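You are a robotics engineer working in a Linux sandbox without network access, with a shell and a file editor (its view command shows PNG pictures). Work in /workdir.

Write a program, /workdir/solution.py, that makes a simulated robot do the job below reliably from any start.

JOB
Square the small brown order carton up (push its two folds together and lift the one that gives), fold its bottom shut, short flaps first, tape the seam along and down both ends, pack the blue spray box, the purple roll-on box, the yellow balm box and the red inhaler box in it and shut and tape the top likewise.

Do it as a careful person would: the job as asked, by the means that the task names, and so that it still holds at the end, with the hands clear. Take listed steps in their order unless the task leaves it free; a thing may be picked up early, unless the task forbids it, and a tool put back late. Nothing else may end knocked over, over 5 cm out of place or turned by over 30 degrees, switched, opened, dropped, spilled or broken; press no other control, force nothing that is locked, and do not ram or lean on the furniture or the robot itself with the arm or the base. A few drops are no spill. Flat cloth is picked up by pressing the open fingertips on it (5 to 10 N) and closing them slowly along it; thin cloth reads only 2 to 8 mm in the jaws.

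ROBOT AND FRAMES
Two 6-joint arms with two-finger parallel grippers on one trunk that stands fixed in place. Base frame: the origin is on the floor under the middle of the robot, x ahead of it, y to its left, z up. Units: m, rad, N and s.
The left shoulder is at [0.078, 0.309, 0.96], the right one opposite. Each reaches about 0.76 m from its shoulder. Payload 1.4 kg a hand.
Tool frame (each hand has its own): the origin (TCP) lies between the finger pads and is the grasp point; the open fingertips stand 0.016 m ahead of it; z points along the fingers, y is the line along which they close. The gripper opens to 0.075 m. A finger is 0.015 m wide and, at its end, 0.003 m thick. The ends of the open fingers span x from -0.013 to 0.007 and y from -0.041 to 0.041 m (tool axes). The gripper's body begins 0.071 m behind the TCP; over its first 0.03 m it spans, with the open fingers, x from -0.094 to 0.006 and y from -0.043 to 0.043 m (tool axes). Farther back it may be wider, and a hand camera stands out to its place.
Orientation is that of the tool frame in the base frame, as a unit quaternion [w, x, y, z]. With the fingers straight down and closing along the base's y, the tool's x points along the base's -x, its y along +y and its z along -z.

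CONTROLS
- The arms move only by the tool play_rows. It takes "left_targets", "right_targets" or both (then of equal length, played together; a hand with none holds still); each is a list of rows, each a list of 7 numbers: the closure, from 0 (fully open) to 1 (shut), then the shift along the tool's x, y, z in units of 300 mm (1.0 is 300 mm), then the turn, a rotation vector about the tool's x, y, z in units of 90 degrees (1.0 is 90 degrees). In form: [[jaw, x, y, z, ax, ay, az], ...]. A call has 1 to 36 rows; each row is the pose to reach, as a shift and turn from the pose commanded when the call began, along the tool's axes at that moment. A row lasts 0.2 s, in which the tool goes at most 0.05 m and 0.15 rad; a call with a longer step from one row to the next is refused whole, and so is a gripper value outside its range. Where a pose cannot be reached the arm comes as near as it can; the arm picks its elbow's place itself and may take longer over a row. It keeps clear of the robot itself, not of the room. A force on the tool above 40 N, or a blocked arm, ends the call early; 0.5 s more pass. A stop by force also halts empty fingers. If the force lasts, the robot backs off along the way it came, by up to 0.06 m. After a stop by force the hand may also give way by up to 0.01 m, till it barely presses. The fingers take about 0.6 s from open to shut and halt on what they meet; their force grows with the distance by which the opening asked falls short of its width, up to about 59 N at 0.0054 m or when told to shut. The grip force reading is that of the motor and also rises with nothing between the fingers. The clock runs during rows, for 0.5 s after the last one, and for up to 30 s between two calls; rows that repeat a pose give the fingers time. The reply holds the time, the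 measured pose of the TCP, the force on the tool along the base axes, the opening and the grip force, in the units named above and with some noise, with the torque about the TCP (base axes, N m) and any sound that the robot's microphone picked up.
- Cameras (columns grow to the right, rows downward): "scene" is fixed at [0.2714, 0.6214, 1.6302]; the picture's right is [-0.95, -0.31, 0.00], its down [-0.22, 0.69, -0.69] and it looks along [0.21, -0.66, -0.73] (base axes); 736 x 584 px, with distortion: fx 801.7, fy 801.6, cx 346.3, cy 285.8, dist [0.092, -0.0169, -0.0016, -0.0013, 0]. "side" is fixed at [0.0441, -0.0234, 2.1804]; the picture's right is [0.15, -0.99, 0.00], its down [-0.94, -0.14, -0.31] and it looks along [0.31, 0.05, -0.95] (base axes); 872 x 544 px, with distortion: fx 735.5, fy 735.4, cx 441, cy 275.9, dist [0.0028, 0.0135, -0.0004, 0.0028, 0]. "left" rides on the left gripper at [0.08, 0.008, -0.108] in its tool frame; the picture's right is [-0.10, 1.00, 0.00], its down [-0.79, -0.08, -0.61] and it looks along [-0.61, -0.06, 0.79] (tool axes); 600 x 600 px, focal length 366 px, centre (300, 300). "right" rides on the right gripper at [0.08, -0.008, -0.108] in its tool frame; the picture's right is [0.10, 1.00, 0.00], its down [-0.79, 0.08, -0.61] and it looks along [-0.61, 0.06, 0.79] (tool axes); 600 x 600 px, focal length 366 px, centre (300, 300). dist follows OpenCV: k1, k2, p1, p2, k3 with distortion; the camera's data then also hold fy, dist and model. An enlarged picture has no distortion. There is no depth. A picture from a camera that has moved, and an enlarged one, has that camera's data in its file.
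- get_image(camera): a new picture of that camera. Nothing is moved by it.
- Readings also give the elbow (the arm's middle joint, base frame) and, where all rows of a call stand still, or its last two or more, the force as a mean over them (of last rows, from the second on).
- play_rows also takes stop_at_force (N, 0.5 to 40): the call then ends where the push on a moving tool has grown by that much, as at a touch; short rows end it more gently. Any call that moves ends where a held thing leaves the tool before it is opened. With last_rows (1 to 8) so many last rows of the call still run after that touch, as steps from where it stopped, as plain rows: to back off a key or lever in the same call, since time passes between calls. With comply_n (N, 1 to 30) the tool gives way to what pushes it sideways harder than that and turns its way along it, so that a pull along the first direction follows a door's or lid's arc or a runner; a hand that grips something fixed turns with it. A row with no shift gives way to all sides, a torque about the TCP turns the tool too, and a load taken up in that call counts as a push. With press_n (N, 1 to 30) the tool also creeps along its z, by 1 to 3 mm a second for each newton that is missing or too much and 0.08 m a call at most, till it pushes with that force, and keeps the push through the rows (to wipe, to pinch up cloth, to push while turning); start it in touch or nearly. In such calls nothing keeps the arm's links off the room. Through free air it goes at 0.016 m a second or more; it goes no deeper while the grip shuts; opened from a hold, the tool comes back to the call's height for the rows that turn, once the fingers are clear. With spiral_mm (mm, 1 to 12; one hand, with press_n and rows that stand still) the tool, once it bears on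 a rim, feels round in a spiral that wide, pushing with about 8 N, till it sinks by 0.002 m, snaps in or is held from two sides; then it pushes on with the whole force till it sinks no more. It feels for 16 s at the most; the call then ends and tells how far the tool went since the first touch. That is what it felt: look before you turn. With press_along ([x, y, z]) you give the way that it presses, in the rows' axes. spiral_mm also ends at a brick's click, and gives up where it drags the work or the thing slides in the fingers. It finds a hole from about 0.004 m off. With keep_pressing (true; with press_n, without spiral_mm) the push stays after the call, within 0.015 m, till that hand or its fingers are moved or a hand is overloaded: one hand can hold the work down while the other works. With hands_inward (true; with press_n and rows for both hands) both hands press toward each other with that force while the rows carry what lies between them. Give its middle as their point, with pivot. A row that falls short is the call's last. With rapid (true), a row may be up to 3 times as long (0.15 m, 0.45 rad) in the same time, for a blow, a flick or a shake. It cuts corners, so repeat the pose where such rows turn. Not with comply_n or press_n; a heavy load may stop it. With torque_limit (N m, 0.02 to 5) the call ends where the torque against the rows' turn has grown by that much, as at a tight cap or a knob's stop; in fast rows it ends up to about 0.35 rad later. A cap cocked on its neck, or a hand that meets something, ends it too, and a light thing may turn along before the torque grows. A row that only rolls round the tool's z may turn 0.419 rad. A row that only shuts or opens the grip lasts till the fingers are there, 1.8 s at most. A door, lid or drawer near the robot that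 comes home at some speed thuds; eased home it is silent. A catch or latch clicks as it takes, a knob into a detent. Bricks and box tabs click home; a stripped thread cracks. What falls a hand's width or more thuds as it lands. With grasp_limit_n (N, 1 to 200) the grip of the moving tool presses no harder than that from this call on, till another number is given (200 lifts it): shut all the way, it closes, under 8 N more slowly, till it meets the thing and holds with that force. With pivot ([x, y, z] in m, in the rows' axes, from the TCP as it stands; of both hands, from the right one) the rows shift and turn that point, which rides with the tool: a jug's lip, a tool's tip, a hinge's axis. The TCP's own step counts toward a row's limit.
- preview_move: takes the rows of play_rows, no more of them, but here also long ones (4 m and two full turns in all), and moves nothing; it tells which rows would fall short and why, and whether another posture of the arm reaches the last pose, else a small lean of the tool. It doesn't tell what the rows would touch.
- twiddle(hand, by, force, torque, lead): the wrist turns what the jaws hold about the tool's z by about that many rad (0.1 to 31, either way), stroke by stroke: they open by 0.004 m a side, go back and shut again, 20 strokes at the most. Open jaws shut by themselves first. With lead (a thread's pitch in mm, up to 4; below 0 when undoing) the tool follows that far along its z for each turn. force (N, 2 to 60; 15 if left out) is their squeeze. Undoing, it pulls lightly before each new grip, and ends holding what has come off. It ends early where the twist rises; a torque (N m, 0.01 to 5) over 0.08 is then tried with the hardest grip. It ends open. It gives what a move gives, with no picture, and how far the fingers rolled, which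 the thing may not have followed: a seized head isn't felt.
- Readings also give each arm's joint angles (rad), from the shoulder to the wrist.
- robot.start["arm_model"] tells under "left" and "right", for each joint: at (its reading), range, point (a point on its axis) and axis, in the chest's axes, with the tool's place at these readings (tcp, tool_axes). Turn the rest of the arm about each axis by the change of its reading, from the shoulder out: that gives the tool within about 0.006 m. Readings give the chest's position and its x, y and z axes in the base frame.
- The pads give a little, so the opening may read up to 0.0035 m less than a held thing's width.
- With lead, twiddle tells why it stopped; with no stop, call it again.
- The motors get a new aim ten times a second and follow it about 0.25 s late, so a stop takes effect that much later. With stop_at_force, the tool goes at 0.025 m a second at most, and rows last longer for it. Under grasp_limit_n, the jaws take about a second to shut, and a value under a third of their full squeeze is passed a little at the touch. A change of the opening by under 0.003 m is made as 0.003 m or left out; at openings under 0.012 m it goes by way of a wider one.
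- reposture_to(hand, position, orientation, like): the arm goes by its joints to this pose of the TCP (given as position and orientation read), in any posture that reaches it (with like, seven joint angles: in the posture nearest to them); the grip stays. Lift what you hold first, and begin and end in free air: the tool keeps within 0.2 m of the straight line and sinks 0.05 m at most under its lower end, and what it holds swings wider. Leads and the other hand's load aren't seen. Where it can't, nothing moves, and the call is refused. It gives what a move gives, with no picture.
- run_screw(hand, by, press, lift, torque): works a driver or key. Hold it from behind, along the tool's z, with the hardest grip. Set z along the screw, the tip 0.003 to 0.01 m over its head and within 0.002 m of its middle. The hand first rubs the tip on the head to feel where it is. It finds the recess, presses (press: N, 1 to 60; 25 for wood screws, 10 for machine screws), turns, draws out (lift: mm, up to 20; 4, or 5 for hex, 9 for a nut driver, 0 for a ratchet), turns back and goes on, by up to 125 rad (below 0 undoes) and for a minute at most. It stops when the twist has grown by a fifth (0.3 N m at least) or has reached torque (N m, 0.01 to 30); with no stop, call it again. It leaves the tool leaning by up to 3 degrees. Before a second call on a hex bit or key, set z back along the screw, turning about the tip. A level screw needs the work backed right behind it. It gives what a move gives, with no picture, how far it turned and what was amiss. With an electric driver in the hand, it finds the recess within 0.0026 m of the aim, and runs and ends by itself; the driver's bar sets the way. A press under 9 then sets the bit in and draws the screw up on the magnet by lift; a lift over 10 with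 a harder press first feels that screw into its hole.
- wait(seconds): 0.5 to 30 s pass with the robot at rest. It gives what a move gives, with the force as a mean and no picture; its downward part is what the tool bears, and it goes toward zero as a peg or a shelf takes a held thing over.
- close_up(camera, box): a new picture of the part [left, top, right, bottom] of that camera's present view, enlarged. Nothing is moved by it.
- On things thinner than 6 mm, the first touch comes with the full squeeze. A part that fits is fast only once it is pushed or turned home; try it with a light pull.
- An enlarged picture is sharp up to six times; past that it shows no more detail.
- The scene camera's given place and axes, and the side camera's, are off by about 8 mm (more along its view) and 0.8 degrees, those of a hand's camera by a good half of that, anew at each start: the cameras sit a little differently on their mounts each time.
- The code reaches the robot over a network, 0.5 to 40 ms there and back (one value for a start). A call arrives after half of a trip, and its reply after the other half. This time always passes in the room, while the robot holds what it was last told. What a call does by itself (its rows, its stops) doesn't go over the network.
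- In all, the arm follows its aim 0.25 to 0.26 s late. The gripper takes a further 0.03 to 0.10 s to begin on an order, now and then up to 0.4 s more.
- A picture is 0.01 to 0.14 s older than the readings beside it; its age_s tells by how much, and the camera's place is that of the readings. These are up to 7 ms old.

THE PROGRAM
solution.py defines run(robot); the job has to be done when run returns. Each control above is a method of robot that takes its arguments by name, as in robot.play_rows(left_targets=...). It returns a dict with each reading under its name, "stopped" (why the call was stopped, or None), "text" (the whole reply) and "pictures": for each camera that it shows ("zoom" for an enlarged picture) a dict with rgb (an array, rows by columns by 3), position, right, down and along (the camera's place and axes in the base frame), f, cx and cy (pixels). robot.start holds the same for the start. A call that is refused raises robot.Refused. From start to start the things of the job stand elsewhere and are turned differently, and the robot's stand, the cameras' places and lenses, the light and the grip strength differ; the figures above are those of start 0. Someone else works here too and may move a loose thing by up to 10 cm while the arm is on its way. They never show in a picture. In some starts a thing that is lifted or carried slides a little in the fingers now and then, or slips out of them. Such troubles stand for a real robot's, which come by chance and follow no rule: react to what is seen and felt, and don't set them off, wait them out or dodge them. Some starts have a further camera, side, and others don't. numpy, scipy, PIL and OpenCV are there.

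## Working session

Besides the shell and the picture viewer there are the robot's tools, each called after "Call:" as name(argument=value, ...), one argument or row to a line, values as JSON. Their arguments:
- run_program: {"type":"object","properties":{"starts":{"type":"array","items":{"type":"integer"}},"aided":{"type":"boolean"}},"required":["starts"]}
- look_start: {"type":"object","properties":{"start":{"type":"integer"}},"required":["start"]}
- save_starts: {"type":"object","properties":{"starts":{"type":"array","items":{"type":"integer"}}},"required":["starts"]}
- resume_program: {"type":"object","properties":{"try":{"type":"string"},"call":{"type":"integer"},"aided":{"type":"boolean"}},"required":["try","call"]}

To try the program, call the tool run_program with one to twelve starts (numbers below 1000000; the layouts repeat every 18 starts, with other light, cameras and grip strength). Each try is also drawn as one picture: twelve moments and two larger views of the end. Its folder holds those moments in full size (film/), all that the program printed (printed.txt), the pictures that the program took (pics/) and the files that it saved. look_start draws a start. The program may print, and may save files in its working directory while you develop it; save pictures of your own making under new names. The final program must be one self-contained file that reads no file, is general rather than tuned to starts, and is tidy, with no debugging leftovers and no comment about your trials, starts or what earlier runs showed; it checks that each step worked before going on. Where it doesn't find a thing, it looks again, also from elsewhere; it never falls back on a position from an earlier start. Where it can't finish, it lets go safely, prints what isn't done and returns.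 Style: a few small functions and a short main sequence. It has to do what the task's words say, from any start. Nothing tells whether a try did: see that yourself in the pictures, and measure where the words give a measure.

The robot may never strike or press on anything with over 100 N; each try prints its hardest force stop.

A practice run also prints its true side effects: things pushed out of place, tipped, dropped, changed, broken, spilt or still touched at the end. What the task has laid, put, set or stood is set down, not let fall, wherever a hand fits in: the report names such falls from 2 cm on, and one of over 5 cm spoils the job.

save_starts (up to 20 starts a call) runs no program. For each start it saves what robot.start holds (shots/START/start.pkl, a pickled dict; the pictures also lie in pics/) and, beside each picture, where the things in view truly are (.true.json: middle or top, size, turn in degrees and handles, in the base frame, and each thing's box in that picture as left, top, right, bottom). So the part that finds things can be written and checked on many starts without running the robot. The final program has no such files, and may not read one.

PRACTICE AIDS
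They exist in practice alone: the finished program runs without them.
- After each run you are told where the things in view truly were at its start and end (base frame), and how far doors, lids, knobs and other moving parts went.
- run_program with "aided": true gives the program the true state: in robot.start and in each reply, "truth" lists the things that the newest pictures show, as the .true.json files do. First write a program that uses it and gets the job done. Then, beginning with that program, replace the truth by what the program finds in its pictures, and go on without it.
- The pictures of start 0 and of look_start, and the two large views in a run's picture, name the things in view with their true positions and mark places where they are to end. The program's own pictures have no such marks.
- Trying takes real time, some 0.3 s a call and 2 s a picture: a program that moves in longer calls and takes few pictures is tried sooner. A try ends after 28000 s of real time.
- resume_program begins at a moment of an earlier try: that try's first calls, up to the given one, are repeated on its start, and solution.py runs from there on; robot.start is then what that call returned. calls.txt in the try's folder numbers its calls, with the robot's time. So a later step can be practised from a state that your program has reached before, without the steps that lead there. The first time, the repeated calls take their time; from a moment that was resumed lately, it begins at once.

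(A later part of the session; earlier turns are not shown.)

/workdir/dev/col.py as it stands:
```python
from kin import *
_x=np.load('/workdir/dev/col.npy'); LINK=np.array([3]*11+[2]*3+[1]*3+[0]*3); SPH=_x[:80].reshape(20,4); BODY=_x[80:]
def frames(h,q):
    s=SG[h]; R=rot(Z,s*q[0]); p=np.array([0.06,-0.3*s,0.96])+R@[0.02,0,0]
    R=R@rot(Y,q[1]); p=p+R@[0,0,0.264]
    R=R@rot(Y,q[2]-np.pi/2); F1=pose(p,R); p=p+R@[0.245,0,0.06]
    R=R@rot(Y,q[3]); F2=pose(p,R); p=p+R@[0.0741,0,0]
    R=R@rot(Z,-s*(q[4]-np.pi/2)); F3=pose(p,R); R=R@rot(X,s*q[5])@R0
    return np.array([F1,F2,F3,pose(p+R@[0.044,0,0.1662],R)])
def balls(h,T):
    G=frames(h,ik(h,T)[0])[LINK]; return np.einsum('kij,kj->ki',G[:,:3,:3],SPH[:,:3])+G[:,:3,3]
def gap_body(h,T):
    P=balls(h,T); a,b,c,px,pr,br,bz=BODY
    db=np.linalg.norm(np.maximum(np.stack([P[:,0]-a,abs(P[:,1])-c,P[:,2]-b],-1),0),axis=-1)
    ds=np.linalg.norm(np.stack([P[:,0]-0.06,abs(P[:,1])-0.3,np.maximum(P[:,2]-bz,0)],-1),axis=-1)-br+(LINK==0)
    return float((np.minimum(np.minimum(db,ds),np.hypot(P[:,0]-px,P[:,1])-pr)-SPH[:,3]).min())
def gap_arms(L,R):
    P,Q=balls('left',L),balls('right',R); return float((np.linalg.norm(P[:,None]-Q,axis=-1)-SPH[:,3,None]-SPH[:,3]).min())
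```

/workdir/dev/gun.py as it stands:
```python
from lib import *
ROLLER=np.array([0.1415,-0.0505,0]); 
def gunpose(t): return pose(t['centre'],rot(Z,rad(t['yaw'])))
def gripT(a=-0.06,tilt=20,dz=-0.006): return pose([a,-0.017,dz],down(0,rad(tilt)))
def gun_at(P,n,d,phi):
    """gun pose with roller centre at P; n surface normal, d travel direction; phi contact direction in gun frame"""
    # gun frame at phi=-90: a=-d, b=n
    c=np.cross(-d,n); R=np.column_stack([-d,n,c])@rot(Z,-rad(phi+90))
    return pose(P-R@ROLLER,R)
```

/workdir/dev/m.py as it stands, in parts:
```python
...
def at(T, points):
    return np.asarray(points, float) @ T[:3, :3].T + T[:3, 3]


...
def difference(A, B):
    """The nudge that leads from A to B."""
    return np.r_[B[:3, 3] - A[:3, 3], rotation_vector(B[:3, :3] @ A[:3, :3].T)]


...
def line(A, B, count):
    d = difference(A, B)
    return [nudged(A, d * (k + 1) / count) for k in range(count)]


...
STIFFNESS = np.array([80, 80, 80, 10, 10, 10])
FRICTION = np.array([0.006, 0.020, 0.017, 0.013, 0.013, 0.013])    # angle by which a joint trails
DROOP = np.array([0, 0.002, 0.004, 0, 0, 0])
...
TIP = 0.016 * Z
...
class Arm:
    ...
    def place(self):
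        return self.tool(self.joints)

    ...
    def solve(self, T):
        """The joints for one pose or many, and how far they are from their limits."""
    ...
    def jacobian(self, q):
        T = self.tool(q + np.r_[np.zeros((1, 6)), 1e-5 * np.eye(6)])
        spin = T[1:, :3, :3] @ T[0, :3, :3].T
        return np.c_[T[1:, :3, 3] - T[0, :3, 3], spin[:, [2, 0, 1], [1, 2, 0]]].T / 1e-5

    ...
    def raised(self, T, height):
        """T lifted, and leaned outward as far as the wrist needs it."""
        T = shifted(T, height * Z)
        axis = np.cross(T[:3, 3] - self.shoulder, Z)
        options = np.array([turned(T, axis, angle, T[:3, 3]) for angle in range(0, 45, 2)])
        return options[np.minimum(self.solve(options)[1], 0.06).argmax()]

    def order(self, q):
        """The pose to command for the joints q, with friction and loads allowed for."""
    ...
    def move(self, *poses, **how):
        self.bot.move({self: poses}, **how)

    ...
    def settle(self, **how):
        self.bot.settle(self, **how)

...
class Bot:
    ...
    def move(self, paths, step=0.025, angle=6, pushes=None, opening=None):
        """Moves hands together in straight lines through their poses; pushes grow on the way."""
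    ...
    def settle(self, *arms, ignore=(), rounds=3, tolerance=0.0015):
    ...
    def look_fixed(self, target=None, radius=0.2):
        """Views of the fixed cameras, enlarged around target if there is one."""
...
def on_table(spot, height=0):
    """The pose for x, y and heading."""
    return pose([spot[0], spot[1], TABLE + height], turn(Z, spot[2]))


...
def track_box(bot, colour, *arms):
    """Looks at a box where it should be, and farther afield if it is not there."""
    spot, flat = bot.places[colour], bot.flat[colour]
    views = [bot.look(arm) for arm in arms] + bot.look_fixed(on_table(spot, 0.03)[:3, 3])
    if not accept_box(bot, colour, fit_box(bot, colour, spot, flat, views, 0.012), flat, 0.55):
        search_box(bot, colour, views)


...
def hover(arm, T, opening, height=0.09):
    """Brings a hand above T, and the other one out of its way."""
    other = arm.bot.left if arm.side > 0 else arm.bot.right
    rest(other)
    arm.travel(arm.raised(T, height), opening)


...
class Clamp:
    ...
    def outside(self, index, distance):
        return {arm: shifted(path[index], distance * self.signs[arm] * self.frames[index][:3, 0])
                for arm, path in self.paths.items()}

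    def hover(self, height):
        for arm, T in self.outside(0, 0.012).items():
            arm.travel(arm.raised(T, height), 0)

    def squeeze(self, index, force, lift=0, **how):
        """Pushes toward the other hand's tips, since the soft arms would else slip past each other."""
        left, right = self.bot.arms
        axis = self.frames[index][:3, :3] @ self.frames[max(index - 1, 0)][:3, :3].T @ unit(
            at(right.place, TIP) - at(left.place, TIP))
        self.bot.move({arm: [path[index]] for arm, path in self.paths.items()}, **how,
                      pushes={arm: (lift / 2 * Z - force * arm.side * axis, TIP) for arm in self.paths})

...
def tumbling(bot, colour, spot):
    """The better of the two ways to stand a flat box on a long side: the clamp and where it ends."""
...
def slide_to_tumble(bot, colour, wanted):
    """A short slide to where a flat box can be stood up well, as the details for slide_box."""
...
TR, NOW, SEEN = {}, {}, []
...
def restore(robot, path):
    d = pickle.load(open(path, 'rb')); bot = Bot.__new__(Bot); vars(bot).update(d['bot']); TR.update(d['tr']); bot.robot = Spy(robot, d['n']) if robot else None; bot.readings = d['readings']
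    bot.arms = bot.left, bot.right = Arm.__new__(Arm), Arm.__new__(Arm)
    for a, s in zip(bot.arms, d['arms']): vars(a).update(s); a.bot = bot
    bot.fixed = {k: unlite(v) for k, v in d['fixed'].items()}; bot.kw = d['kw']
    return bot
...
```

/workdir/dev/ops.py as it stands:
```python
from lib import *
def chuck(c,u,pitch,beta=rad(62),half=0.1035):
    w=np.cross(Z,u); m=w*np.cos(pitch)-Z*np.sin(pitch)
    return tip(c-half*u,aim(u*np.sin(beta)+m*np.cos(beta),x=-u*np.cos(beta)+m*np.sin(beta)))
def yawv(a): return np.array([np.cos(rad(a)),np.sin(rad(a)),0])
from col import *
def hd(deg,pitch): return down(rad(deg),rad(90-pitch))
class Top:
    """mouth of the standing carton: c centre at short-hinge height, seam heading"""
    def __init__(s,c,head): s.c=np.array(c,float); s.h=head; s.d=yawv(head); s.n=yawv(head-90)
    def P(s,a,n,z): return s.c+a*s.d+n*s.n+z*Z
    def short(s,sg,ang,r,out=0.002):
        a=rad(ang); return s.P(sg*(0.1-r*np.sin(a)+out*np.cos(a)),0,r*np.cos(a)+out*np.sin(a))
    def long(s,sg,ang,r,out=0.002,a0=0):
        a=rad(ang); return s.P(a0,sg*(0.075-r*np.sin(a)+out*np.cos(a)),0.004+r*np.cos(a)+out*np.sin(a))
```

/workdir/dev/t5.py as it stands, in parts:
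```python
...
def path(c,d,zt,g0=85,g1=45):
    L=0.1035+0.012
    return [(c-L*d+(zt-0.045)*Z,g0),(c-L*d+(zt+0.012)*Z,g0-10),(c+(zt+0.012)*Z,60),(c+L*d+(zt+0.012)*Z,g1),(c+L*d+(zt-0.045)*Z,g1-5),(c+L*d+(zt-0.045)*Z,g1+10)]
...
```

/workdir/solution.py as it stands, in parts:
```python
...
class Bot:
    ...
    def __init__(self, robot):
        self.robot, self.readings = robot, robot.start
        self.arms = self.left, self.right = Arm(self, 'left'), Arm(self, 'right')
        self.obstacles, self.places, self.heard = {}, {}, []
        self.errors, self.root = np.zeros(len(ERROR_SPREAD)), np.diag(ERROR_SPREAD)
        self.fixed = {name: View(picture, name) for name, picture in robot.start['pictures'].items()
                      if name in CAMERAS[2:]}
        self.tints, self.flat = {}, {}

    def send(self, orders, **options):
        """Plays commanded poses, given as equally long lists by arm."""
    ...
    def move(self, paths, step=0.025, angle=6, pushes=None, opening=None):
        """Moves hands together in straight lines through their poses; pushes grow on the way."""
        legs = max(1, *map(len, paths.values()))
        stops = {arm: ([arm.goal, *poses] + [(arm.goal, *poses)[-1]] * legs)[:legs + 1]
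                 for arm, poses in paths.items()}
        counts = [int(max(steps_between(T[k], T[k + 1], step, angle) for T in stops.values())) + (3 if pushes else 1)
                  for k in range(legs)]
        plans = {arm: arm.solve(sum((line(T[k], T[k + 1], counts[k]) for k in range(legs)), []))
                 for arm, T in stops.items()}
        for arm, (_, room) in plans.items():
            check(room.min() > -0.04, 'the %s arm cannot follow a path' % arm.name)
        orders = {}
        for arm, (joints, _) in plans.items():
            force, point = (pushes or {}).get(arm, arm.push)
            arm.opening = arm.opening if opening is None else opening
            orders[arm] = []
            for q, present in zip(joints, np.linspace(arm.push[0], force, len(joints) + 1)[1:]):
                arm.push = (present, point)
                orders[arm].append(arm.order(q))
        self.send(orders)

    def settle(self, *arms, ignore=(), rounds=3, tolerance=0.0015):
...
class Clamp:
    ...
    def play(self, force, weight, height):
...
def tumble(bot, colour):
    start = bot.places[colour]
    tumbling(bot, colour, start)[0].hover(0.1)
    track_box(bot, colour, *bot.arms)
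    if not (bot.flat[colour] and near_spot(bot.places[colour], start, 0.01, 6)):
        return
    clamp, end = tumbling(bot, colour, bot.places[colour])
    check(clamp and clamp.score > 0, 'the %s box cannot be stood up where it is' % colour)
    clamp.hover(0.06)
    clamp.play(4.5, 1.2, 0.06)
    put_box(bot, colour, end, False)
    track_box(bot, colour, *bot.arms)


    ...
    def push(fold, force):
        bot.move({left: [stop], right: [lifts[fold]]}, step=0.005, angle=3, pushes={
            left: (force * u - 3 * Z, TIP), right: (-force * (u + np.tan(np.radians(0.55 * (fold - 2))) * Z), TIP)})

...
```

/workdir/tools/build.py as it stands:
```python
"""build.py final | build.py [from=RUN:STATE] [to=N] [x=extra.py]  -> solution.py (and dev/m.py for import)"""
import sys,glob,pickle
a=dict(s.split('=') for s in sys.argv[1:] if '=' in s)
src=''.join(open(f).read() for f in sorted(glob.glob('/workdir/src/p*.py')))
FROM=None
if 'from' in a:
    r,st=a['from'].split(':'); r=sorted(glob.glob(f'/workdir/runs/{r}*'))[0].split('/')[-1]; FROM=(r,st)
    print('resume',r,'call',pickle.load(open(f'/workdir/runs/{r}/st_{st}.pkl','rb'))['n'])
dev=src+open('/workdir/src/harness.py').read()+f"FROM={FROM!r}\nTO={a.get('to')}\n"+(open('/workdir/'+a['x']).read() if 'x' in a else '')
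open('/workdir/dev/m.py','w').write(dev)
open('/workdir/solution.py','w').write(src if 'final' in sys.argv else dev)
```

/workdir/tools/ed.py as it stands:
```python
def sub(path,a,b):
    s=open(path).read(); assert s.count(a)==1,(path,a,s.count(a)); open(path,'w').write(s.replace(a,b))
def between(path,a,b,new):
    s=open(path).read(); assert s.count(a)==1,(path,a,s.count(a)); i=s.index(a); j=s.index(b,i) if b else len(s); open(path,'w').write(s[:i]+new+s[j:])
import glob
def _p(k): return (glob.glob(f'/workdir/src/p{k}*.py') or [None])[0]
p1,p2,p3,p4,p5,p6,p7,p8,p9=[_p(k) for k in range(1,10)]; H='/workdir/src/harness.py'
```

View /workdir/v/a.png

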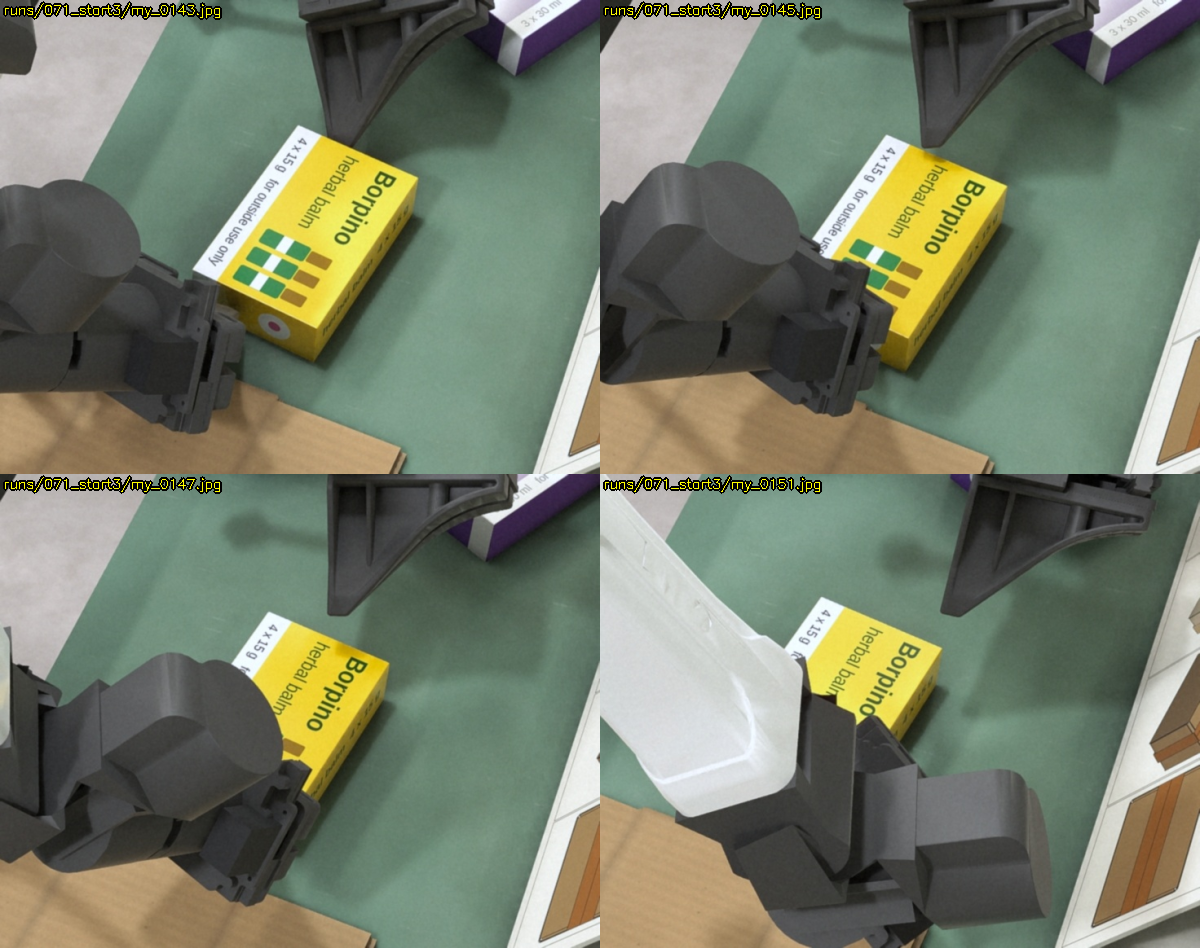

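```bash
cd /workdir; python3 - <<'E'
import pickle
d=pickle.load(open('runs/071_start3/st_c128.pkl','rb'))
for k,v in d['tr'].items():
    if 'box' in k: print(k,v)
E
cat > x/a.py <<'E'
def implied(a):
    q,_=a.solve(a.foot@a.command); tau=(q+DROOP-(a.joints-a.offsets))*STIFFNESS
    R=a.place[:3,:3]; J=a.jacobian(a.joints); Jt=J[:3]-np.cross(R@TIP,J[3:].T).T
    w=1/(FRICTION*STIFFNESS)
    return np.linalg.lstsq((Jt.T*w[:,None]),tau*w,rcond=None)[0]
def extra(bot):
    c='yellow'
    for force in (4.5,6.5,8):
        clamp,end=tumbling(bot,c,bot.places[c]); clamp.hover(0.06); R=clamp.frames[0][:3,:3]
        print('tools',[(p[0][:3,2]@R).round(2) for p in clamp.paths.values()],[(p[0][:3,0]@R).round(2) for p in clamp.paths.values()])
        def log(tag):
            bot.look_fixed(clamp.frames[0][:3,3],0.1); t=NOW.get('yellow balm box',{})
            print(tag,' '.join('%s%s F%s'%(a.name[0],((at(a.place,TIP)-clamp.frames[0][:3,3])@R*1000).round(0),(implied(a)@R).round(1)) for a in bot.arms),t.get('tilt'))
        bot.move({arm: [T] for arm, T in clamp.outside(0, 0.012).items()}, step=0.015); bot.settle(*clamp.paths); log('near')
        bot.move({arm: [T] for arm, T in clamp.outside(0, 0.002).items()}, step=0.004)
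        clamp.squeeze(0,force,step=0.003); log('sq')
        P={a:line(p[0],p[1],4) for a,p in clamp.paths.items()}
        for k in range(4):
            bot.move({a:[P[a][k]] for a in P},step=0.003); log('up%d'%k)
        if NOW.get('yellow balm box',{}).get('tilt',90)>95:
            for a in P: P[a]=P[a][::-1]+[clamp.paths[a][0]]
            bot.move(P,step=0.005)
        bot.move({arm: [T, arm.raised(T, 0.06)] for arm, T in clamp.outside(0, 0.02).items()}, step=0.015,pushes={a:(0*Z,TIP) for a in P})
        track_box(bot,c,*bot.arms)
E
python3 tools/build.py from=071_start3:c128 x=x/a.py
```

```text
blue spray box {'name': 'blue spray box', 'centre': [0.285, 0.301, 0.757], 'size': [0.128, 0.035, 0.082], 'yaw': 43.0, 'tilt': 90, 'foot_top_z': [0.74, 0.775]}
purple roll-on box {'name': 'purple roll-on box', 'centre': [0.448, 0.285, 0.757], 'size': [0.128, 0.035, 0.082], 'yaw': -118.0, 'tilt': 90, 'foot_top_z': [0.74, 0.775]}
yellow balm box {'name': 'yellow balm box', 'centre': [0.374, 0.021, 0.757], 'size': [0.128, 0.035, 0.082], 'yaw': 81.0, 'tilt': 90, 'foot_top_z': [0.74, 0.775]}
red inhaler box {'name': 'red inhaler box', 'centre': [0.639, -0.4, 0.781], 'size': [0.128, 0.035, 0.082], 'yaw': -1.0, 'tilt': 0, 'foot_top_z': [0.74, 0.822]}
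resume 071_start3 call 128
```

Call:
resume_program(
  try="071_start3",
  call=128,
  aided=true,
)

```text
start 3: the program ran to its end; ended at 276 s after 87 calls; force stops 0; side effects: none; picture: runs/072_start3/film.png
truly, at the start (base frame, m): small brown order carton middle [0.395, -0.147, 0.742], turned -108.0 degrees; blue spray box middle [0.285, 0.301, 0.757], turned 43.0 degrees; small brown order carton inside top [0.35, -0.133, 0.818], turned -108.0 degrees; purple roll-on box middle [0.448, 0.285, 0.757], turned -118.0 degrees; yellow balm box middle [0.401, 0.141, 0.757], turned 2.0 degrees; red inhaler box middle [0.385, 0.06, 0.781], turned 4.0 degrees; small brown order carton left bottom flap middle [0.319, -0.097, 0.748], turned to 0.0 degrees (shut 90.0, open 0.0); small brown order carton front bottom flap middle [0.308, -0.12, 0.742], turned to 0.0 degrees (shut 90.0, open 0.0); small brown order carton left wall middle [0.403, -0.124, 0.748], turned to 2.0 degrees (shut 90.0, open 0.0); small brown order carton back bottom flap middle [0.262, -0.262, 0.751], turned to 0.0 degrees (shut 90.0, open 0.0); small brown order carton right bottom flap middle [0.258, -0.287, 0.744], turned to -0.0 degrees (shut 90.0, open 0.0); small brown order carton back wall middle [0.349, -0.29, 0.751], turned to 178.0 degrees (shut 90.0, open 0.0); small brown order carton left top flap middle [0.486, -0.15, 0.748], turned to 0.0 degrees (shut 90.0, open 0.0); small brown order carton front top flap middle [0.482, -0.175, 0.742], turned to 0.0 degrees (shut 90.0, open 0.0); small brown order carton right wall middle [0.342, -0.314, 0.744], turned to 2.0 degrees (shut 90.0, open 0.0); carton leaflet middle [0.638, 0.12, 0.873], turned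 -90.0 degrees
truly, at the end (base frame, m): small brown order carton middle [0.339, -0.179, 0.742], turned -93.0 degrees; blue spray box middle [0.285, 0.301, 0.757], turned 43.0 degrees; small brown order carton inside top [0.292, -0.176, 0.818], turned -93.0 degrees; purple roll-on box middle [0.448, 0.285, 0.757], turned -118.0 degrees; yellow balm box middle [0.368, 0.031, 0.757], turned 74.0 degrees; red inhaler box middle [0.639, -0.4, 0.781], turned -1.0 degrees; small brown order carton left wall middle [0.34, -0.153, 0.748], turned to 2.0 degrees (shut 90.0, open 0.0); small brown order carton left bottom flap middle [0.253, -0.148, 0.748], turned to 0.0 degrees (shut 90.0, open 0.0); small brown order carton front bottom flap middle [0.248, -0.173, 0.742], turned to 0.1 degrees (shut 90.0, open 0.0); small brown order carton left top flap middle [0.428, -0.159, 0.748], turned to 0.0 degrees (shut 90.0, open 0.0); small brown order carton front top flap middle [0.43, -0.184, 0.742], turned to 0.1 degrees (shut 90.0, open 0.0); carton leaflet middle [0.638, 0.12, 0.873], turned -90.0 degrees; small brown order carton back wall middle [0.33, -0.328, 0.751], turned to 178.0 degrees (shut 90.0, open 0.0); small brown order carton back bottom flap middle [0.239, -0.323, 0.751], turned to 0.0 degrees (shut 90.0, open 0.0); small brown order carton back top flap middle [0.421, -0.334, 0.751], turned to 0.0 degrees (shut 90.0, open 0.0); small brown order carton right wall middle [0.329, -0.353, 0.744], turned to 2.0 degrees (shut 90.0, open 0.0)
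truly, parts that move: small brown order carton left bottom flap turns from 90 (shut) to 0 (open) degrees: 0 at the start, 0 to 0 on the way, 0 at the end; small brown order carton front bottom flap turns from 90 (shut) to 0 (open) degrees: 0 at the start, 0 to 0.1 on the way, 0.1 at the end; small brown order carton left wall turns from 90 (shut) to 0 (open) degrees: 2 at the start, 2 to 2 on the way, 2 at the end; small brown order carton back bottom flap turns from 90 (shut) to 0 (open) degrees: 0 at the start, 0 to 0 on the way, 0 at the end; small brown order carton right bottom flap turns from 90 (shut) to 0 (open) degrees: -0 at the start, -0 to -0 on the way, -0 at the end; small brown order carton back wall turns from 90 (shut) to 0 (open) degrees: 178 at the start, 178 to 178 on the way, 178 at the end; small brown order carton left top flap turns from 90 (shut) to 0 (open) degrees: 0 at the start, 0 to 0 on the way, 0 at the end; small brown order carton front top flap turns from 90 (shut) to 0 (open) degrees: 0 at the start, 0 to 0.1 on the way, 0.1 at the end
tools [array([-0.71, -0.5 , -0.5 ]), array([ 0.71, -0.5 , -0.5 ])] [array([-0.3 ,  0.85, -0.43]), array([ 0.3 ,  0.85, -0.43])]
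near l[80. 16. -2.] F[-1.4 -0.4  1.3] r[-80.  18.  -1.] F[ 5.1 -2.6 -3. ] 90
sq l[67. 19.  0.] F[-8.2 -3.5 -2.3] r[-64.  13.   4.] F[12.2 -3.5 -6.1] 90
up0 l[66.  7.  9.] F[-4.9  0.2 -1.4] r[-64.  12.   7.] F[-1.1  3.8  3.2] 90
up1 l[66.  7. 12.] F[-2.9  1.5  0.7] r[-64.  10.  11.] F[-1.7  3.8  4.7] 90
up2 l[66.  5. 16.] F[-1.2  2.9  2.3] r[-64.   9.  14.] F[-1.5  3.6  4.2] 90
up3 l[61.  6. 25.] F[-0.8  1.8  1.1] r[-50.   2.  37.] F[-1.9  2.2  1.4] 90
tools [array([-0.71, -0.5 , -0.5 ]), array([ 0.57, -0.41, -0.71])] [array([-0.3 ,  0.85, -0.43]), array([ 0.35,  0.91, -0.24])]
near l[81. 14. -1.] F[-2.4 -0.1 -1.6] r[-78.  13.   1.] F[-3.7  2.3  3.1] 90
sq l[67. 19. -3.] F[-9.6 -3.1 -2.6] r[-63.  14.   2.] F[12.3 -2.2 -8.2] 90
up0 l[66.  9.  6.] F[-7.6 -0.4 -2.5] r[-64.  14.   4.] F[-2.8  4.2  9.2] 91
up1 l[66.  7.  9.] F[-6.1  0.8 -1.4] r[-64.  14.   8.] F[-2.2  3.2  9.1] 94
up2 l[66.  6. 13.] F[-5.5  1.1 -0.7] r[-64.  13.  12.] F[-1.9  2.8  8.7] 99
up3 l[65.  5. 17.] F[-5.   1.3  0.1] r[-64.  13.  16.] F[-0.9  2.   8.1] 103
tools [array([-0.71, -0.5 , -0.5 ]), array([ 0.57, -0.41, -0.71])] [array([-0.3 ,  0.85, -0.43]), array([ 0.35,  0.91, -0.24])]
near l[81. 15. -3.] F[-2.1  0.4 -1.6] r[-79.  16.  -1.] F[ 3.6  0.1 -4.4] 90
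sq l[66. 20. -3.] F[-10.2  -2.7  -2. ] r[-64.  17.   0.] F[15.3 -2.6 -9.6] 90
up0 l[66. 12.  3.] F[-9.1 -1.  -2.2] r[-64.  13.   4.] F[1.  3.6 6.9] 94
up1 l[66. 10.  8.] F[-9.  -0.9 -2.1] r[-64.  14.   8.] F[-1.6  4.   9.7] 98
up2 l[66.  9. 11.] F[-8.9 -0.6 -2.3] r[-63.  13.  12.] F[0.5 2.6 7.5] 102
up3 l[66.  7. 17.] F[-8.4 -0.2 -2.1] r[-63.  11.  17.] F[-0.2  2.6  8.7] 107
```

```bash
cd /workdir; tail -8 runs/071_start13/calls.txt | cut -c1-260; tail -8 runs/071_start13/printed.txt | cut -c1-250; cat > /tmp/q.py <<'E'
import sys; sys.path.insert(0,'/workdir/dev')
from m import *
b=restore(None,'/workdir/runs/071_start13/st_fail.pkl'); a=b.left
print(a.place.round(3), b.places['red'], b.readings['text'][:600])
b=restore(None,'/workdir/runs/071_start13/st_c169.pkl')
for w in (0.007,):
    arm,c,spots,grip=slide_to_tumble(b,'red',w); print(arm.name,spots,grip.round(2))
    T=on_table(spots[0],0.035)@grip; q,_=arm.solve(T); arm.aim=q; A=arm.order(q); arm.push=(-11*Z,TIP); B=arm.order(q); print(difference(A,B),q)
E
python3 /tmp/q.py
```

```text
177 264.2 s play_rows
178 265.0 s play_rows
179 265.7 s play_rows
180 266.4 s play_rows
181 267.7 s play_rows
182 268.8 s play_rows
183 270.4 s play_rows
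184 272.0 s play_rows
  carton err [ 2.447 -0.473 -0.331]
  fixed ['scene', 'side'] offs [-0.2  0.1 -0.2 -3.  -1.3 -1.1] [-0.3 -0.  -0.1 -2.4 -0.4  3.8]
== state 3 call 119 t=180
  143 carry_box right yellow [ 0.682 -0.542  0.311]  26s
  169 carry_box right blue [ 0.679 -0.476 -0.705]  30s
   NOTE 184 ['stopped in row 3 (left hand): the arm was blocked (hand on something outside); the commanded pose is now the measured one']
FAILED at call 184 ['store_boxes:1517', 'g:1761', 'slide_box:1366', 'slide:1208', 'press:359', 'move:471', 'send:438', 'take:447'] Trouble('a move ended early: stopped in row 3 (left hand): the arm was blocked (hand on something outside); the command
== state fail call 184 t=272
[[-0.602  0.663  0.446  0.485]
 [ 0.537  0.749 -0.389 -0.12 ]
 [-0.592  0.006 -0.806  0.789]
 [ 0.     0.     0.     1.   ]] [ 0.513 -0.097 -5.097] t: 272.0
left_position: [0.4841, -0.1158, 0.7868]
left_orientation: [0.273, 0.331, 0.899, -0.092]
left_contact_force: [0.9, -0.2, 2.5]
left_ft_torque: [-0.22, 0.05, -0.03]
left_opening: 0.0699
left_gripper_force: 0.0
left_joint angles: [0.787, 1.103, 0.0, 0.979, 0.478, 1.632, 0.065]
left_elbow: [0.2399, 0.119, 1.0791]
right_position: [0.1787, -0.5379, 1.0506]
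right_orientation: [0.113, 0.506, 0.851, -0.083]
right_contact_force: [0.5, -0.1, -0.2]
right_ft_torque: [-0.05, 0.02, 0.02]
right_opening: 0.0481
right_gripper_force: 0.0
right_joint angles: [-1.091, -0.079, 0.0, 1.606, 1.333, 1.593, -0.
left [[  0.515  -0.097  -4.824]
 [  0.499  -0.141 -23.128]
 [  0.382  -0.012 -90.   ]] [[-0.76  0.34  0.55 -0.03]
 [ 0.28  0.94 -0.2   0.  ]
 [-0.59  0.   -0.81  0.01]
 [ 0.    0.    0.    1.  ]]
[-0.044  0.039 -0.064  0.161  0.189 -0.009] [0.773 1.036 1.104 0.396 1.767 0.279]
```

```bash
cd /workdir; python3 - <<'E'
import sys; sys.path.insert(0,'tools')
from ed import *
sub(p2,"""        orders = {}
        for arm, (joints, _) in plans.items():
            force, point = (pushes or {}).get(arm, arm.push)
            arm.opening = arm.opening if opening is None else opening
            orders[arm] = []
            for q, present in zip(joints, np.linspace(arm.push[0], force, len(joints) + 1)[1:]):
                arm.push = (present, point)
                orders[arm].append(arm.order(q))
        self.send(orders)
""","""        orders, strain = {}, 0
        for arm, (joints, _) in plans.items():
            force, point = (pushes or {}).get(arm, arm.push)
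            arm.opening = arm.opening if opening is None else opening
            orders[arm], stretch = [], arm.command - arm.goal
            for q, present in zip(joints, np.linspace(arm.push[0], force, len(joints) + 1)[1:]):
                arm.push = (present, point)
                orders[arm].append(arm.order(q))
            strain = max(strain, np.linalg.norm((orders[arm][-1] - arm.goal - stretch)[:3, 3]))
        # an order that runs far ahead of the hand within one call would count as a blocked arm
        for part in np.array_split(np.arange(sum(counts)), min(int(strain / 0.035) + 1, sum(counts))):
            self.send({arm: [poses[k] for k in part] for arm, poses in orders.items()})
""")
sub(p5,"clamp.play(4.5, 1.2, 0.06)","clamp.play(next(bot.squeezes.setdefault(colour, itertools.cycle((6.5, 8, 9.5, 5)))), 1.5, 0.06)")
sub(p2,"self.tints, self.flat = {}, {}","self.tints, self.flat, self.squeezes = {}, {}, {}")
E
cat runs/036_start3/solution.py; echo ------; cat runs/048_start3/solution.py
```

```text
import sys; sys.path.insert(0,'/workdir/dev')
from ops import *
c=np.array([0.414,-0.142,0.8185]); yaw=-104
def K(p,yaw,th=0): return pose(p,rot(Z,rad(yaw))@rot(X,rad(-th)))
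def G(depth=0.038,pitch=0,dz=0,g=38):
    z=Y*np.cos(rad(g))+X*np.sin(rad(g)); R=aim(z*np.cos(rad(pitch))-Z*np.sin(rad(pitch)),x=np.cross(Z,z))
    return pose(np.array([0.01,-0.129+0.038,0.0765+dz])+(depth-0.038)*z,R)
K0=K(c,yaw); goal=np.array([0.41,-0.09,0.869])
pre=[K0@G(0.0,20,0.10),K0@G(-0.035,20,0.07),K0@G(-0.035,18,0.018)]; ins=[K0@G(0.0,14,0.012),K0@G(0.038,12,0.008)]
turn=[K(c+0.035*Z,yaw,12)@G(),K((0.39,-0.11,0.895),-90,30)@G(),K((0.39,-0.09,0.91),-70,60)@G(),K(goal+0.02*Z,-55,90)@G()]
def run(robot):
    b=Bot(robot); b.restore('026_start3','y'); u=yawv(yaw); w=np.cross(Z,u)
    T=b.want['left']; b.go(left=[shift(T,0.03*Z),shift(T,0.05*Z-0.03*w),shift(T,0.1*Z-0.04*w),shift(T,0.22*Z-0.02*w)],right=shift(b.want['right'],0.12*u+0.08*Z),v=0.015)
    b.jmove(left=pre[0],jaws={'left':0.0}); b.go(left=pre[1:]); b.show('pre',['left']); b.pic('left','l')
    b.go(left=ins,v=0.008); b.show('in',['left']); b.pic('side','b'); b.state()
    b.go(jl=1.0); b.show('shut',['left']); b.pic('side'); b.state()
    for T in turn: b.go(left=T,v=0.015); b.show('',['left']); b.pic('side'); b.state()
    b.go(left=K(goal,-55,90)@G(),v=0.005); b.show('down',['left']); b.pic('side','d'); b.state()
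    b.go(jl=0.4); T=b.want['left']; b.go(left=shift(T,-0.05*T[:3,2]+0.04*Z),v=0.01); b.pic('scene'); b.state(); print({k:v['centre'] for k,v in b.now.items() if 'wall' in k})
    b.dump('y')
if __name__=='__main__':
    for T in pre+ins+turn: print(T[:3,3].round(3),round(ik('left',T)[1],2),round(gap_body('left',T),3))
------
import sys; sys.path.insert(0,'/workdir/dev')
from ops import *
from solid import *
c=np.array([0.403,-0.072,0.918]); t=Top(c,90)
def HO(a,z,n=-0.038): return tip(Top([0.401,-0.074,0.918],90).P(a+0.012,n,z),hd(0,76))
def PI(beta,a=0.087,dz=0,s=-1):
    H=t.P(0,s*0.075,0.004); T=pose(t.P(a,s*0.0768,0.004+0.055),hd(-90,15)); R=rot(t.d,-s*rad(beta))
    return pose(H+R@(T[:3,3]-H)+dz*Z,R@T[:3,:3])
def RP(z): return HO(-0.055,z,0.024)
def NF(beta,r,dz=0):
    return tip(t.long(-1,beta,r,0.004,a0=0.05)+dz*Z,hd(-88,35),(0,-0.02,0.016))
def run(robot):
    b=Bot(robot); b.restore('047_start3','x')
    def see(tag,name=None):
        b.show(tag); b.zoom('scene',c,0.16,name); b.state()
    b.jmove(left=PI(0,0.15),jaws={'left':0.4}); b.track(left=PI(0),n=2,v=0.01); b.go(jl=1); see('shut')
    b.go(left=[PI(be,dz=-0.003) for be in (10,25,40,55,68)],v=0.006,w=0.06); see('rolled','a'); b.call('wait',seconds=5)
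    b.go(left=[PI(be) for be in (55,42)],v=0.01); b.go(jl=0.7); b.relax('left'); b.go(left=PI(42,0.15),v=0.01); see('out','b')
    b.go(left=shift(NF(35,0.06),0.06*Z-0.015*X+0.05*Y),jl=0.47); b.track(left=shift(NF(35,0.06),-0.012*X+0.008*Z),n=2); see('near','c')
    for be,r in ((50,0.058),(70,0.055)):
        b.go(left=NF(be,r),v=0.006); see(be)
    b.track(left=NF(90,0.055,0.005),v=0.006); b.go(left=NF(90,0.055,-0.026),v=0.006); see('hold','d')
    b.relax('right'); b.go(right=RP(0.06),v=0.01); see('free','e')
    b.dump('y')
if __name__=='__main__':
    for nm,L,R,ol,orr in [(be,PI(be),RP(0),0.004,0) for be in (0,25,52,68)]+[('o',PI(0,0.15),RP(0),0.04,0),('o',PI(42,0.15),RP(0),0.04,0)]+[(be,NF(be,0.055),RP(0),0.05,0) for be in (35,90)]:
        print(nm,round(ik('left',L)[1],2),round(ik('right',R)[1],2),round(gap_body('left',L),3),round(dist(solid('left',L,ol),solid('right',R,orr)),3))
```

```bash
cd /workdir; cat dev/map1.py; ls dev; cat dev/t5.py | head -30
```

```text
import sys; sys.path.insert(0,'/workdir/dev')
from m import *
class R0: start=pickle.load(open('/workdir/shots/4/start.pkl','rb'))
bot=Bot(R0); L,R=bot.arms
def setup(dx,dy):
    bot.table=on_table([0.325+dx,-0.165+dy,0]); lf=table_spot(bot,0.413,0.285,0)
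    bot.obstacles={'table':blocks((bot.table@pose([0.26,0,-0.1]),(0.53,2.5,0.2))),'leaflet':leaflet_shape(lf),'wall':blocks((bot.table@pose(0.62*X),(0.2,2.5,2)))}
def ff(k,a): return carton_shape(np.eye(4),90,[a]*4)[0][3*k+1]@pose(-FLAP/2*Y)
TOP=0.0548
def gun_at(x,z,g): 
    Rg=np.column_stack([-X,Z,Y])@turn(Z,-g); return pose([x,0,TOP+z]-Rg@ROLLER,Rg)
def ggrip(tau): return pose([-0.06,-0.017,-0.006],turn(Y,-tau)@facing(180,90))
GB=np.array([[*(ROLL+0.028*way(a)),0.03] for a in range(0,360,60)]+[[x,-0.017,0,0.02] for x in np.linspace(-0.14,-0.03,5)]+[[0.125,-0.035,s,0.018] for s in (-0.013,0.013)])
fam={}
fam['Ls']=(L,0.04,[[tip_at(at(ff(1,a),[-0.02,r,0.004]),facing(180,p,ro)) for a,r in ((0,0.066),(45,0.055),(95,0.04))] for p in (25,35,45) for ro in (0,)])
for nm,k,sg in (('Lf',0,1),('Ln',2,-1)):
    fam[nm]=(L,0.02,[[ff(k,a)@inverse(ff(k,0))@pose(at(ff(k,0),[sg*x,0.055,0]),facing(180,p,ro)) for x,a in ((0.13,0),(0.087,0),(0.087,35),(0.087,68),(0.13,68))] for p in (15,25,35,45) for ro in (0,180)])
fam['Lp']=(L,0.04,[[tip_at([0.05,y,TOP+z],facing(180+dl,p)) for y,z in ((0.03,0.05),(0,0))] for p in (25,35,45) for dl in (0,15,-15)])
fam['Lh']=(L,0.0,[[tip_at([x,-0.052,TOP+z],facing(h,p,ro)) for z in (0.03,0)] for p in (25,35,45) for h in (90,105,120,135,150) for x in (0.02,-0.02,-0.05) for ro in (0,)])
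fam['Rs']=(R,0.075,[[tip_at([x,0.038,0.049+z],facing(-90,pp)) for x,z,pp in ((-0.075,0.09,p-16),(-0.075,0.066,p-10),(-0.02,0.045,p),(0,0,p),(0,0.055,p))] for p in (76,)])
fam['Rp']=(R,0.0,[[tip_at([-0.043,-0.036,TOP+z],facing(h,p)) for z in (0.045,0)] for p in (76,) for h in (-90,-60,-120)])
E_=0.1155
GP=[(-E_-0.03,-0.045,83),(-E_,0.012,83),(0,0.012,78),(0.085,0.012,42),(E_,0.0,40),(E_,-0.045,38),(E_+0.04,-0.045,45)]
def evaluate(x,y,h,z):
    K=on_table([x,y,h],z); out={}; best={}
    for nm,(arm,op,opts) in fam.items():
        o=K@np.array(opts); s=arm.rate(o,opening=op); out[nm]=s.max(); best[nm]=(o,s)
    sc=[]
    for tau in (-20,0,20):
        G=ggrip(tau); R.cargo=np.c_[at(inverse(G),GB[:,:3]),GB[:,3]]
        o=K@np.array([[gun_at(*p)@G for p in GP]]); s=R.rate(o,opening=0.02)[0]
        B=R.balls(R.solve(o[0])[0],0.02); R.cargo=R.cargo[:0]
        if s>0:
            for nm,idx in (('Lp',[0,1,2]),('Lh',[3,4,5,6])):
                oo,ss=best[nm]; good=ss>0
                if not good.any(): s=-1; continue
                BL=L.balls(L.solve(oo[good][:,-1])[0],fam[nm][1]); g=gap_to_balls(BL[:,None],B[idx][None]).min(1)
                s=min(s,np.minimum(g,ss[good]).max())
        sc.append(s)
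    out['G']=max(sc); out['tau']=(-20,0,20)[int(np.argmax(sc))]
    return out
if __name__=='__main__':
    dx,dy=float(sys.argv[1]),float(sys.argv[2]); setup(dx,dy)
    for h in map(int,sys.argv[3].split(',')):
        print('heading',h)
        for x in (0.38,0.40,0.42,0.44,0.46):
            row=''
            for y in (-0.10,-0.14,-0.18,-0.22,-0.26):
                o=[evaluate(x,y,h,z) for z in (0.129,0.0548)]; w={k:min(a[k] for a in o) for k in o[0] if k!='tau'}
                bad=[k for k in w if w[k]<0.004]
                row+='%-20s'%(','.join(bad) if bad else 'ok %.0f %s %d'%(min(w.values())*1000,min(w,key=w.get),o[0]['tau']))
            print(' ',x,row)
__pycache__
c2.py
c3.py
c4.py
c5a.py
c5b.py
c5c.py
c5d.py
c5e.py
c5f.py
c5g.py
c6.py
c7.py
c8.py
cal1.py
col.npy
col.py
d1.py
d2.py
d3.py
fit.py
fitcol.py
gun.py
k1.py
kin.py
lay.py
lib.py
m.py
map1.py
mock.py
ops.py
s1.py
s2.py
solid.py
sph.py
t2.py
t3.py
t4.py
t5.py
t6.py
t7.py
t_lay.py
t_reach1.py
v1.py
v2.py
vis.py
from gun import *
from ops import yawv
from col import *
def gun_on(P,d,gam): return gun_at(P,Z,d,gam-90)
def grip(rev,tau,a=-0.06):
    return pose([a,-0.017,-0.006],rot(Y,-rad(tau))@down(np.pi*rev))
def path(c,d,zt,g0=85,g1=45):
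    L=0.1035+0.012
    return [(c-L*d+(zt-0.045)*Z,g0),(c-L*d+(zt+0.012)*Z,g0-10),(c+(zt+0.012)*Z,60),(c+L*d+(zt+0.012)*Z,g1),(c+L*d+(zt-0.045)*Z,g1-5),(c+L*d+(zt-0.045)*Z,g1+10)]
if __name__=='__main__':
  for rev,tau in ((0,20),(0,40),(0,55),(1,0),(1,25)):
    print('rev',rev,'tau',tau); G=grip(rev,tau)
    for x in (0.36,0.42,0.48,0.54):
        row=''
        for y in (0.05,-0.05,-0.15,-0.25,-0.35):
            ok=[]
            for h in range(-180,180,10):
                m=min(ik('right',gun_on(P,yawv(h),g)@G)[1] for zt in (0.925,0.85) for P,g in path(np.array([x,y,0]),yawv(h),zt))
                if m>0.02: ok.append(h)
            runs=[]
            for h in ok:
                if runs and runs[-1][1]==h-10: runs[-1][1]=h
                else: runs.append([h,h])
            row+='%-22s'%(' '.join('%d..%d'%tuple(r) for r in runs) or '-')
        print('  ',x,row)
def true_gun(t):
    e=np.array(t['handles'][0])-t['centre']; h=yawv(t['yaw']); g=np.arctan2(e[2],-(e@h))+rad(10.9); a=np.cos(g)*h-np.sin(g)*Z
    b=np.sin(g)*h+np.cos(g)*Z; c=np.cross(a,b); r=np.arcsin(np.clip(np.cos(rad(t['tilt']))/max(np.cos(g),0.2),-1,1)); b=b*np.cos(r)+c*np.sin(-r)*np.sign(1)
    return pose(t['centre'],np.column_stack([a,b,np.cross(a,b)])),np.degrees(g)
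```

```bash
cd /workdir; for r in 046_start3 047_start3; do echo "--- $r"; cat runs/$r/solution.py | sed -n '3,40p' | grep -v "^if __name__" | cut -c1-260; done; grep -n "class Top" -A14 dev/ops.py; grep -n "^def hd\|^def tip" -A2 dev/ops.py
```

```text
--- 046_start3
from solid import *
c=np.array([0.401,-0.072,0.918]); t=Top(c,89)
def HO(a,z,n=-0.03): return tip(Top([0.401,-0.074,0.918],90).P(a+0.012,n,z),hd(0,76))
def PI(beta,a=0.085,dz=0):
    H=t.P(0,0.075,0.004); T=pose(t.P(a,0.0768,0.004+0.052),hd(-91,15)); R=rot(t.d,-rad(beta))
    return pose(H+R@(T[:3,3]-H)+dz*Z,R@T[:3,:3])
def RP(beta,out,r=0.05): return tip(t.long(1,beta,r,out,a0=-0.035),hd(70,50))
def NF(beta,r,dz=0):
    return tip(t.long(-1,beta,r,0.004,a0=0.05)+dz*Z,hd(-88,35),(0,-0.025,0.016))
def run(robot):
    b=Bot(robot); b.restore('044_start3','x')
    def see(tag,name=None):
        b.show(tag); b.zoom('scene',c,0.16,name); b.state()
    b.go(right=HO(0,-0.003),v=0.003)
    b.go(left=PI(0,0.13),jl=0.4); b.track(left=PI(0),n=2,v=0.01); see('in','a'); b.go(jl=1); see('shut')
    for be in (10,25,40,52):
        b.go(left=PI(be,dz=-0.004),v=0.006,w=0.06); see(be,'b' if be==52 else None)
    T=b.want['right']; b.go(right=[shift(T,0.03*Z-0.015*X),shift(T,0.1*Z-0.02*X)],v=0.01); see('up','c')
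    b.jmove(right=shift(RP(52,0.05),-0.02*Y),jaws={'right':1}); b.track(right=RP(52,0.015),n=2); b.go(right=RP(52,0),v=0.005); see('press')
    b.go(jl=0.7); b.relax('left'); b.go(left=PI(52,0.15),v=0.01); see('out','d')
    b.go(right=[RP(70,0),RP(90,-0.02)],v=0.006); see('flat','e'); b.dump('x')
    b.jmove(left=shift(NF(0,0.066),0.07*Z-0.01*X),jaws={'left':1/3}); b.track(left=shift(NF(0,0.066),-0.012*X),n=2); see('near','f')
    for be,r in ((15,0.064),(35,0.06),(60,0.055),(80,0.052)):
        b.go(left=NF(be,r),v=0.006); see(be)
    b.track(left=NF(90,0.05,0.005),v=0.006); b.go(left=NF(90,0.05,-0.022),v=0.006); see('hold','g')
    b.relax('right'); b.go(right=RP(90,0.08),v=0.01); see('free','h')
    b.dump('y')
    for nm,L,R,ol,orr in [(be,PI(be),HO(0,0),0.004,0.075) for be in (0,25,52)]+[('up',PI(52),shift(HO(0,0),0.1*Z-0.02*X),0.004,0.075),('p',PI(52),shift(RP(52,0.05),-0.02*Y),0,0),('p',PI(52),RP(52,0),0,0)]+[(be,NF(be,0.055),RP(90,0),0.05,0) for be in (0,45,90)]
        print(nm,round(ik('left',L)[1],2),round(ik('right',R)[1],2),round(gap_body('left',L),3),round(dist(solid('left',L,ol),solid('right',R,orr)),3))
    print(NF(0,0.066)[:3,3],ik('left',PI(52,0.15))[1],ik('left',PI(0,0.13))[1],ik('right',RP(90,0.08))[1])
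--- 047_start3
from solid import *
c=np.array([0.401,-0.072,0.918]); t=Top(c,89)
def HO(a,z,n=-0.038): return tip(Top([0.401,-0.074,0.918],90).P(a+0.012,n,z),hd(0,76))
def PI(beta,a=0.087,dz=0):
    H=t.P(0,0.075,0.004); T=pose(t.P(a,0.0768,0.004+0.055),hd(-91,15)); R=rot(t.d,-rad(beta))
    return pose(H+R@(T[:3,3]-H)+dz*Z,R@T[:3,:3])
def RP(z): return HO(-0.055,z,0.024)
def NF(beta,r,dz=0):
    return tip(t.long(-1,beta,r,0.004,a0=0.065)+dz*Z,hd(-88,30),(0,-0.025,0.016))
def run(robot):
    b=Bot(robot); b.restore('044_start3','x')
    def see(tag,name=None):
        b.show(tag); b.zoom('scene',c,0.16,name); b.state()
    b.go(right=HO(0,-0.003),v=0.003)
    b.go(left=PI(0,0.13),jl=0.4); b.track(left=PI(0),n=2,v=0.01); b.go(jl=1)
    b.go(left=[PI(be,dz=-0.004) for be in (10,25,40,55,68)],v=0.006,w=0.06); see('rolled','a')
    b.go(right=[HO(0,0.03,-0.045),HO(0,0.055,-0.04)],v=0.01); b.go(right=RP(0.055),jr=1); b.track(right=RP(0.045),n=2); see('up','b')
    b.go(right=RP(0.016),v=0.005); see('press')
    b.go(jl=0.8); b.relax('left'); b.go(left=PI(68,0.15),v=0.01); see('out','c')
    b.go(right=RP(-0.016),v=0.006); see('flat','d'); b.dump('x')
    b.jmove(left=shift(NF(0,0.066),0.07*Z-0.01*X+0.03*Y),jaws={'left':1/3}); b.track(left=shift(NF(0,0.066),-0.015*X),n=2); see('near','e')
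    for be,r in ((15,0.064),(35,0.06),(60,0.055),(80,0.052)):
        b.go(left=NF(be,r),v=0.006); see(be)
    b.track(left=NF(90,0.05,0.005),v=0.006); b.go(left=NF(90,0.05,-0.022),v=0.006); see('hold','f')
    b.relax('right'); b.go(right=RP(0.06),v=0.01); see('free','g')
    b.dump('y')
    for nm,L,R,ol,orr in [(be,PI(be),HO(0,0),0.004,0.075) for be in (0,25,52,68)]+[('up',PI(68),HO(0,0.055,-0.04),0.004,0.075),('p',PI(68),RP(0.055),0,0),('p',PI(68),RP(0.016),0,0)]+[(be,NF(be,0.055),RP(0),0.05,0) for be in (0,45,90)]:
        print(nm,round(ik('left',L)[1],2),round(ik('right',R)[1],2),round(gap_body('left',L),3),round(dist(solid('left',L,ol),solid('right',R,orr)),3))
8:class Top:
9-    """mouth of the standing carton: c centre at short-hinge height, seam heading"""
10-    def __init__(s,c,head): s.c=np.array(c,float); s.h=head; s.d=yawv(head); s.n=yawv(head-90)
11-    def P(s,a,n,z): return s.c+a*s.d+n*s.n+z*Z
12-    def short(s,sg,ang,r,out=0.002):
13-        a=rad(ang); return s.P(sg*(0.1-r*np.sin(a)+out*np.cos(a)),0,r*np.cos(a)+out*np.sin(a))
14-    def long(s,sg,ang,r,out=0.002,a0=0):
15-        a=rad(ang); return s.P(a0,sg*(0.075-r*np.sin(a)+out*np.cos(a)),0.004+r*np.cos(a)+out*np.sin(a))
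7:def hd(deg,pitch): return down(rad(deg),rad(90-pitch))
8-class Top:
9-    """mouth of the standing carton: c centre at short-hinge height, seam heading"""
```

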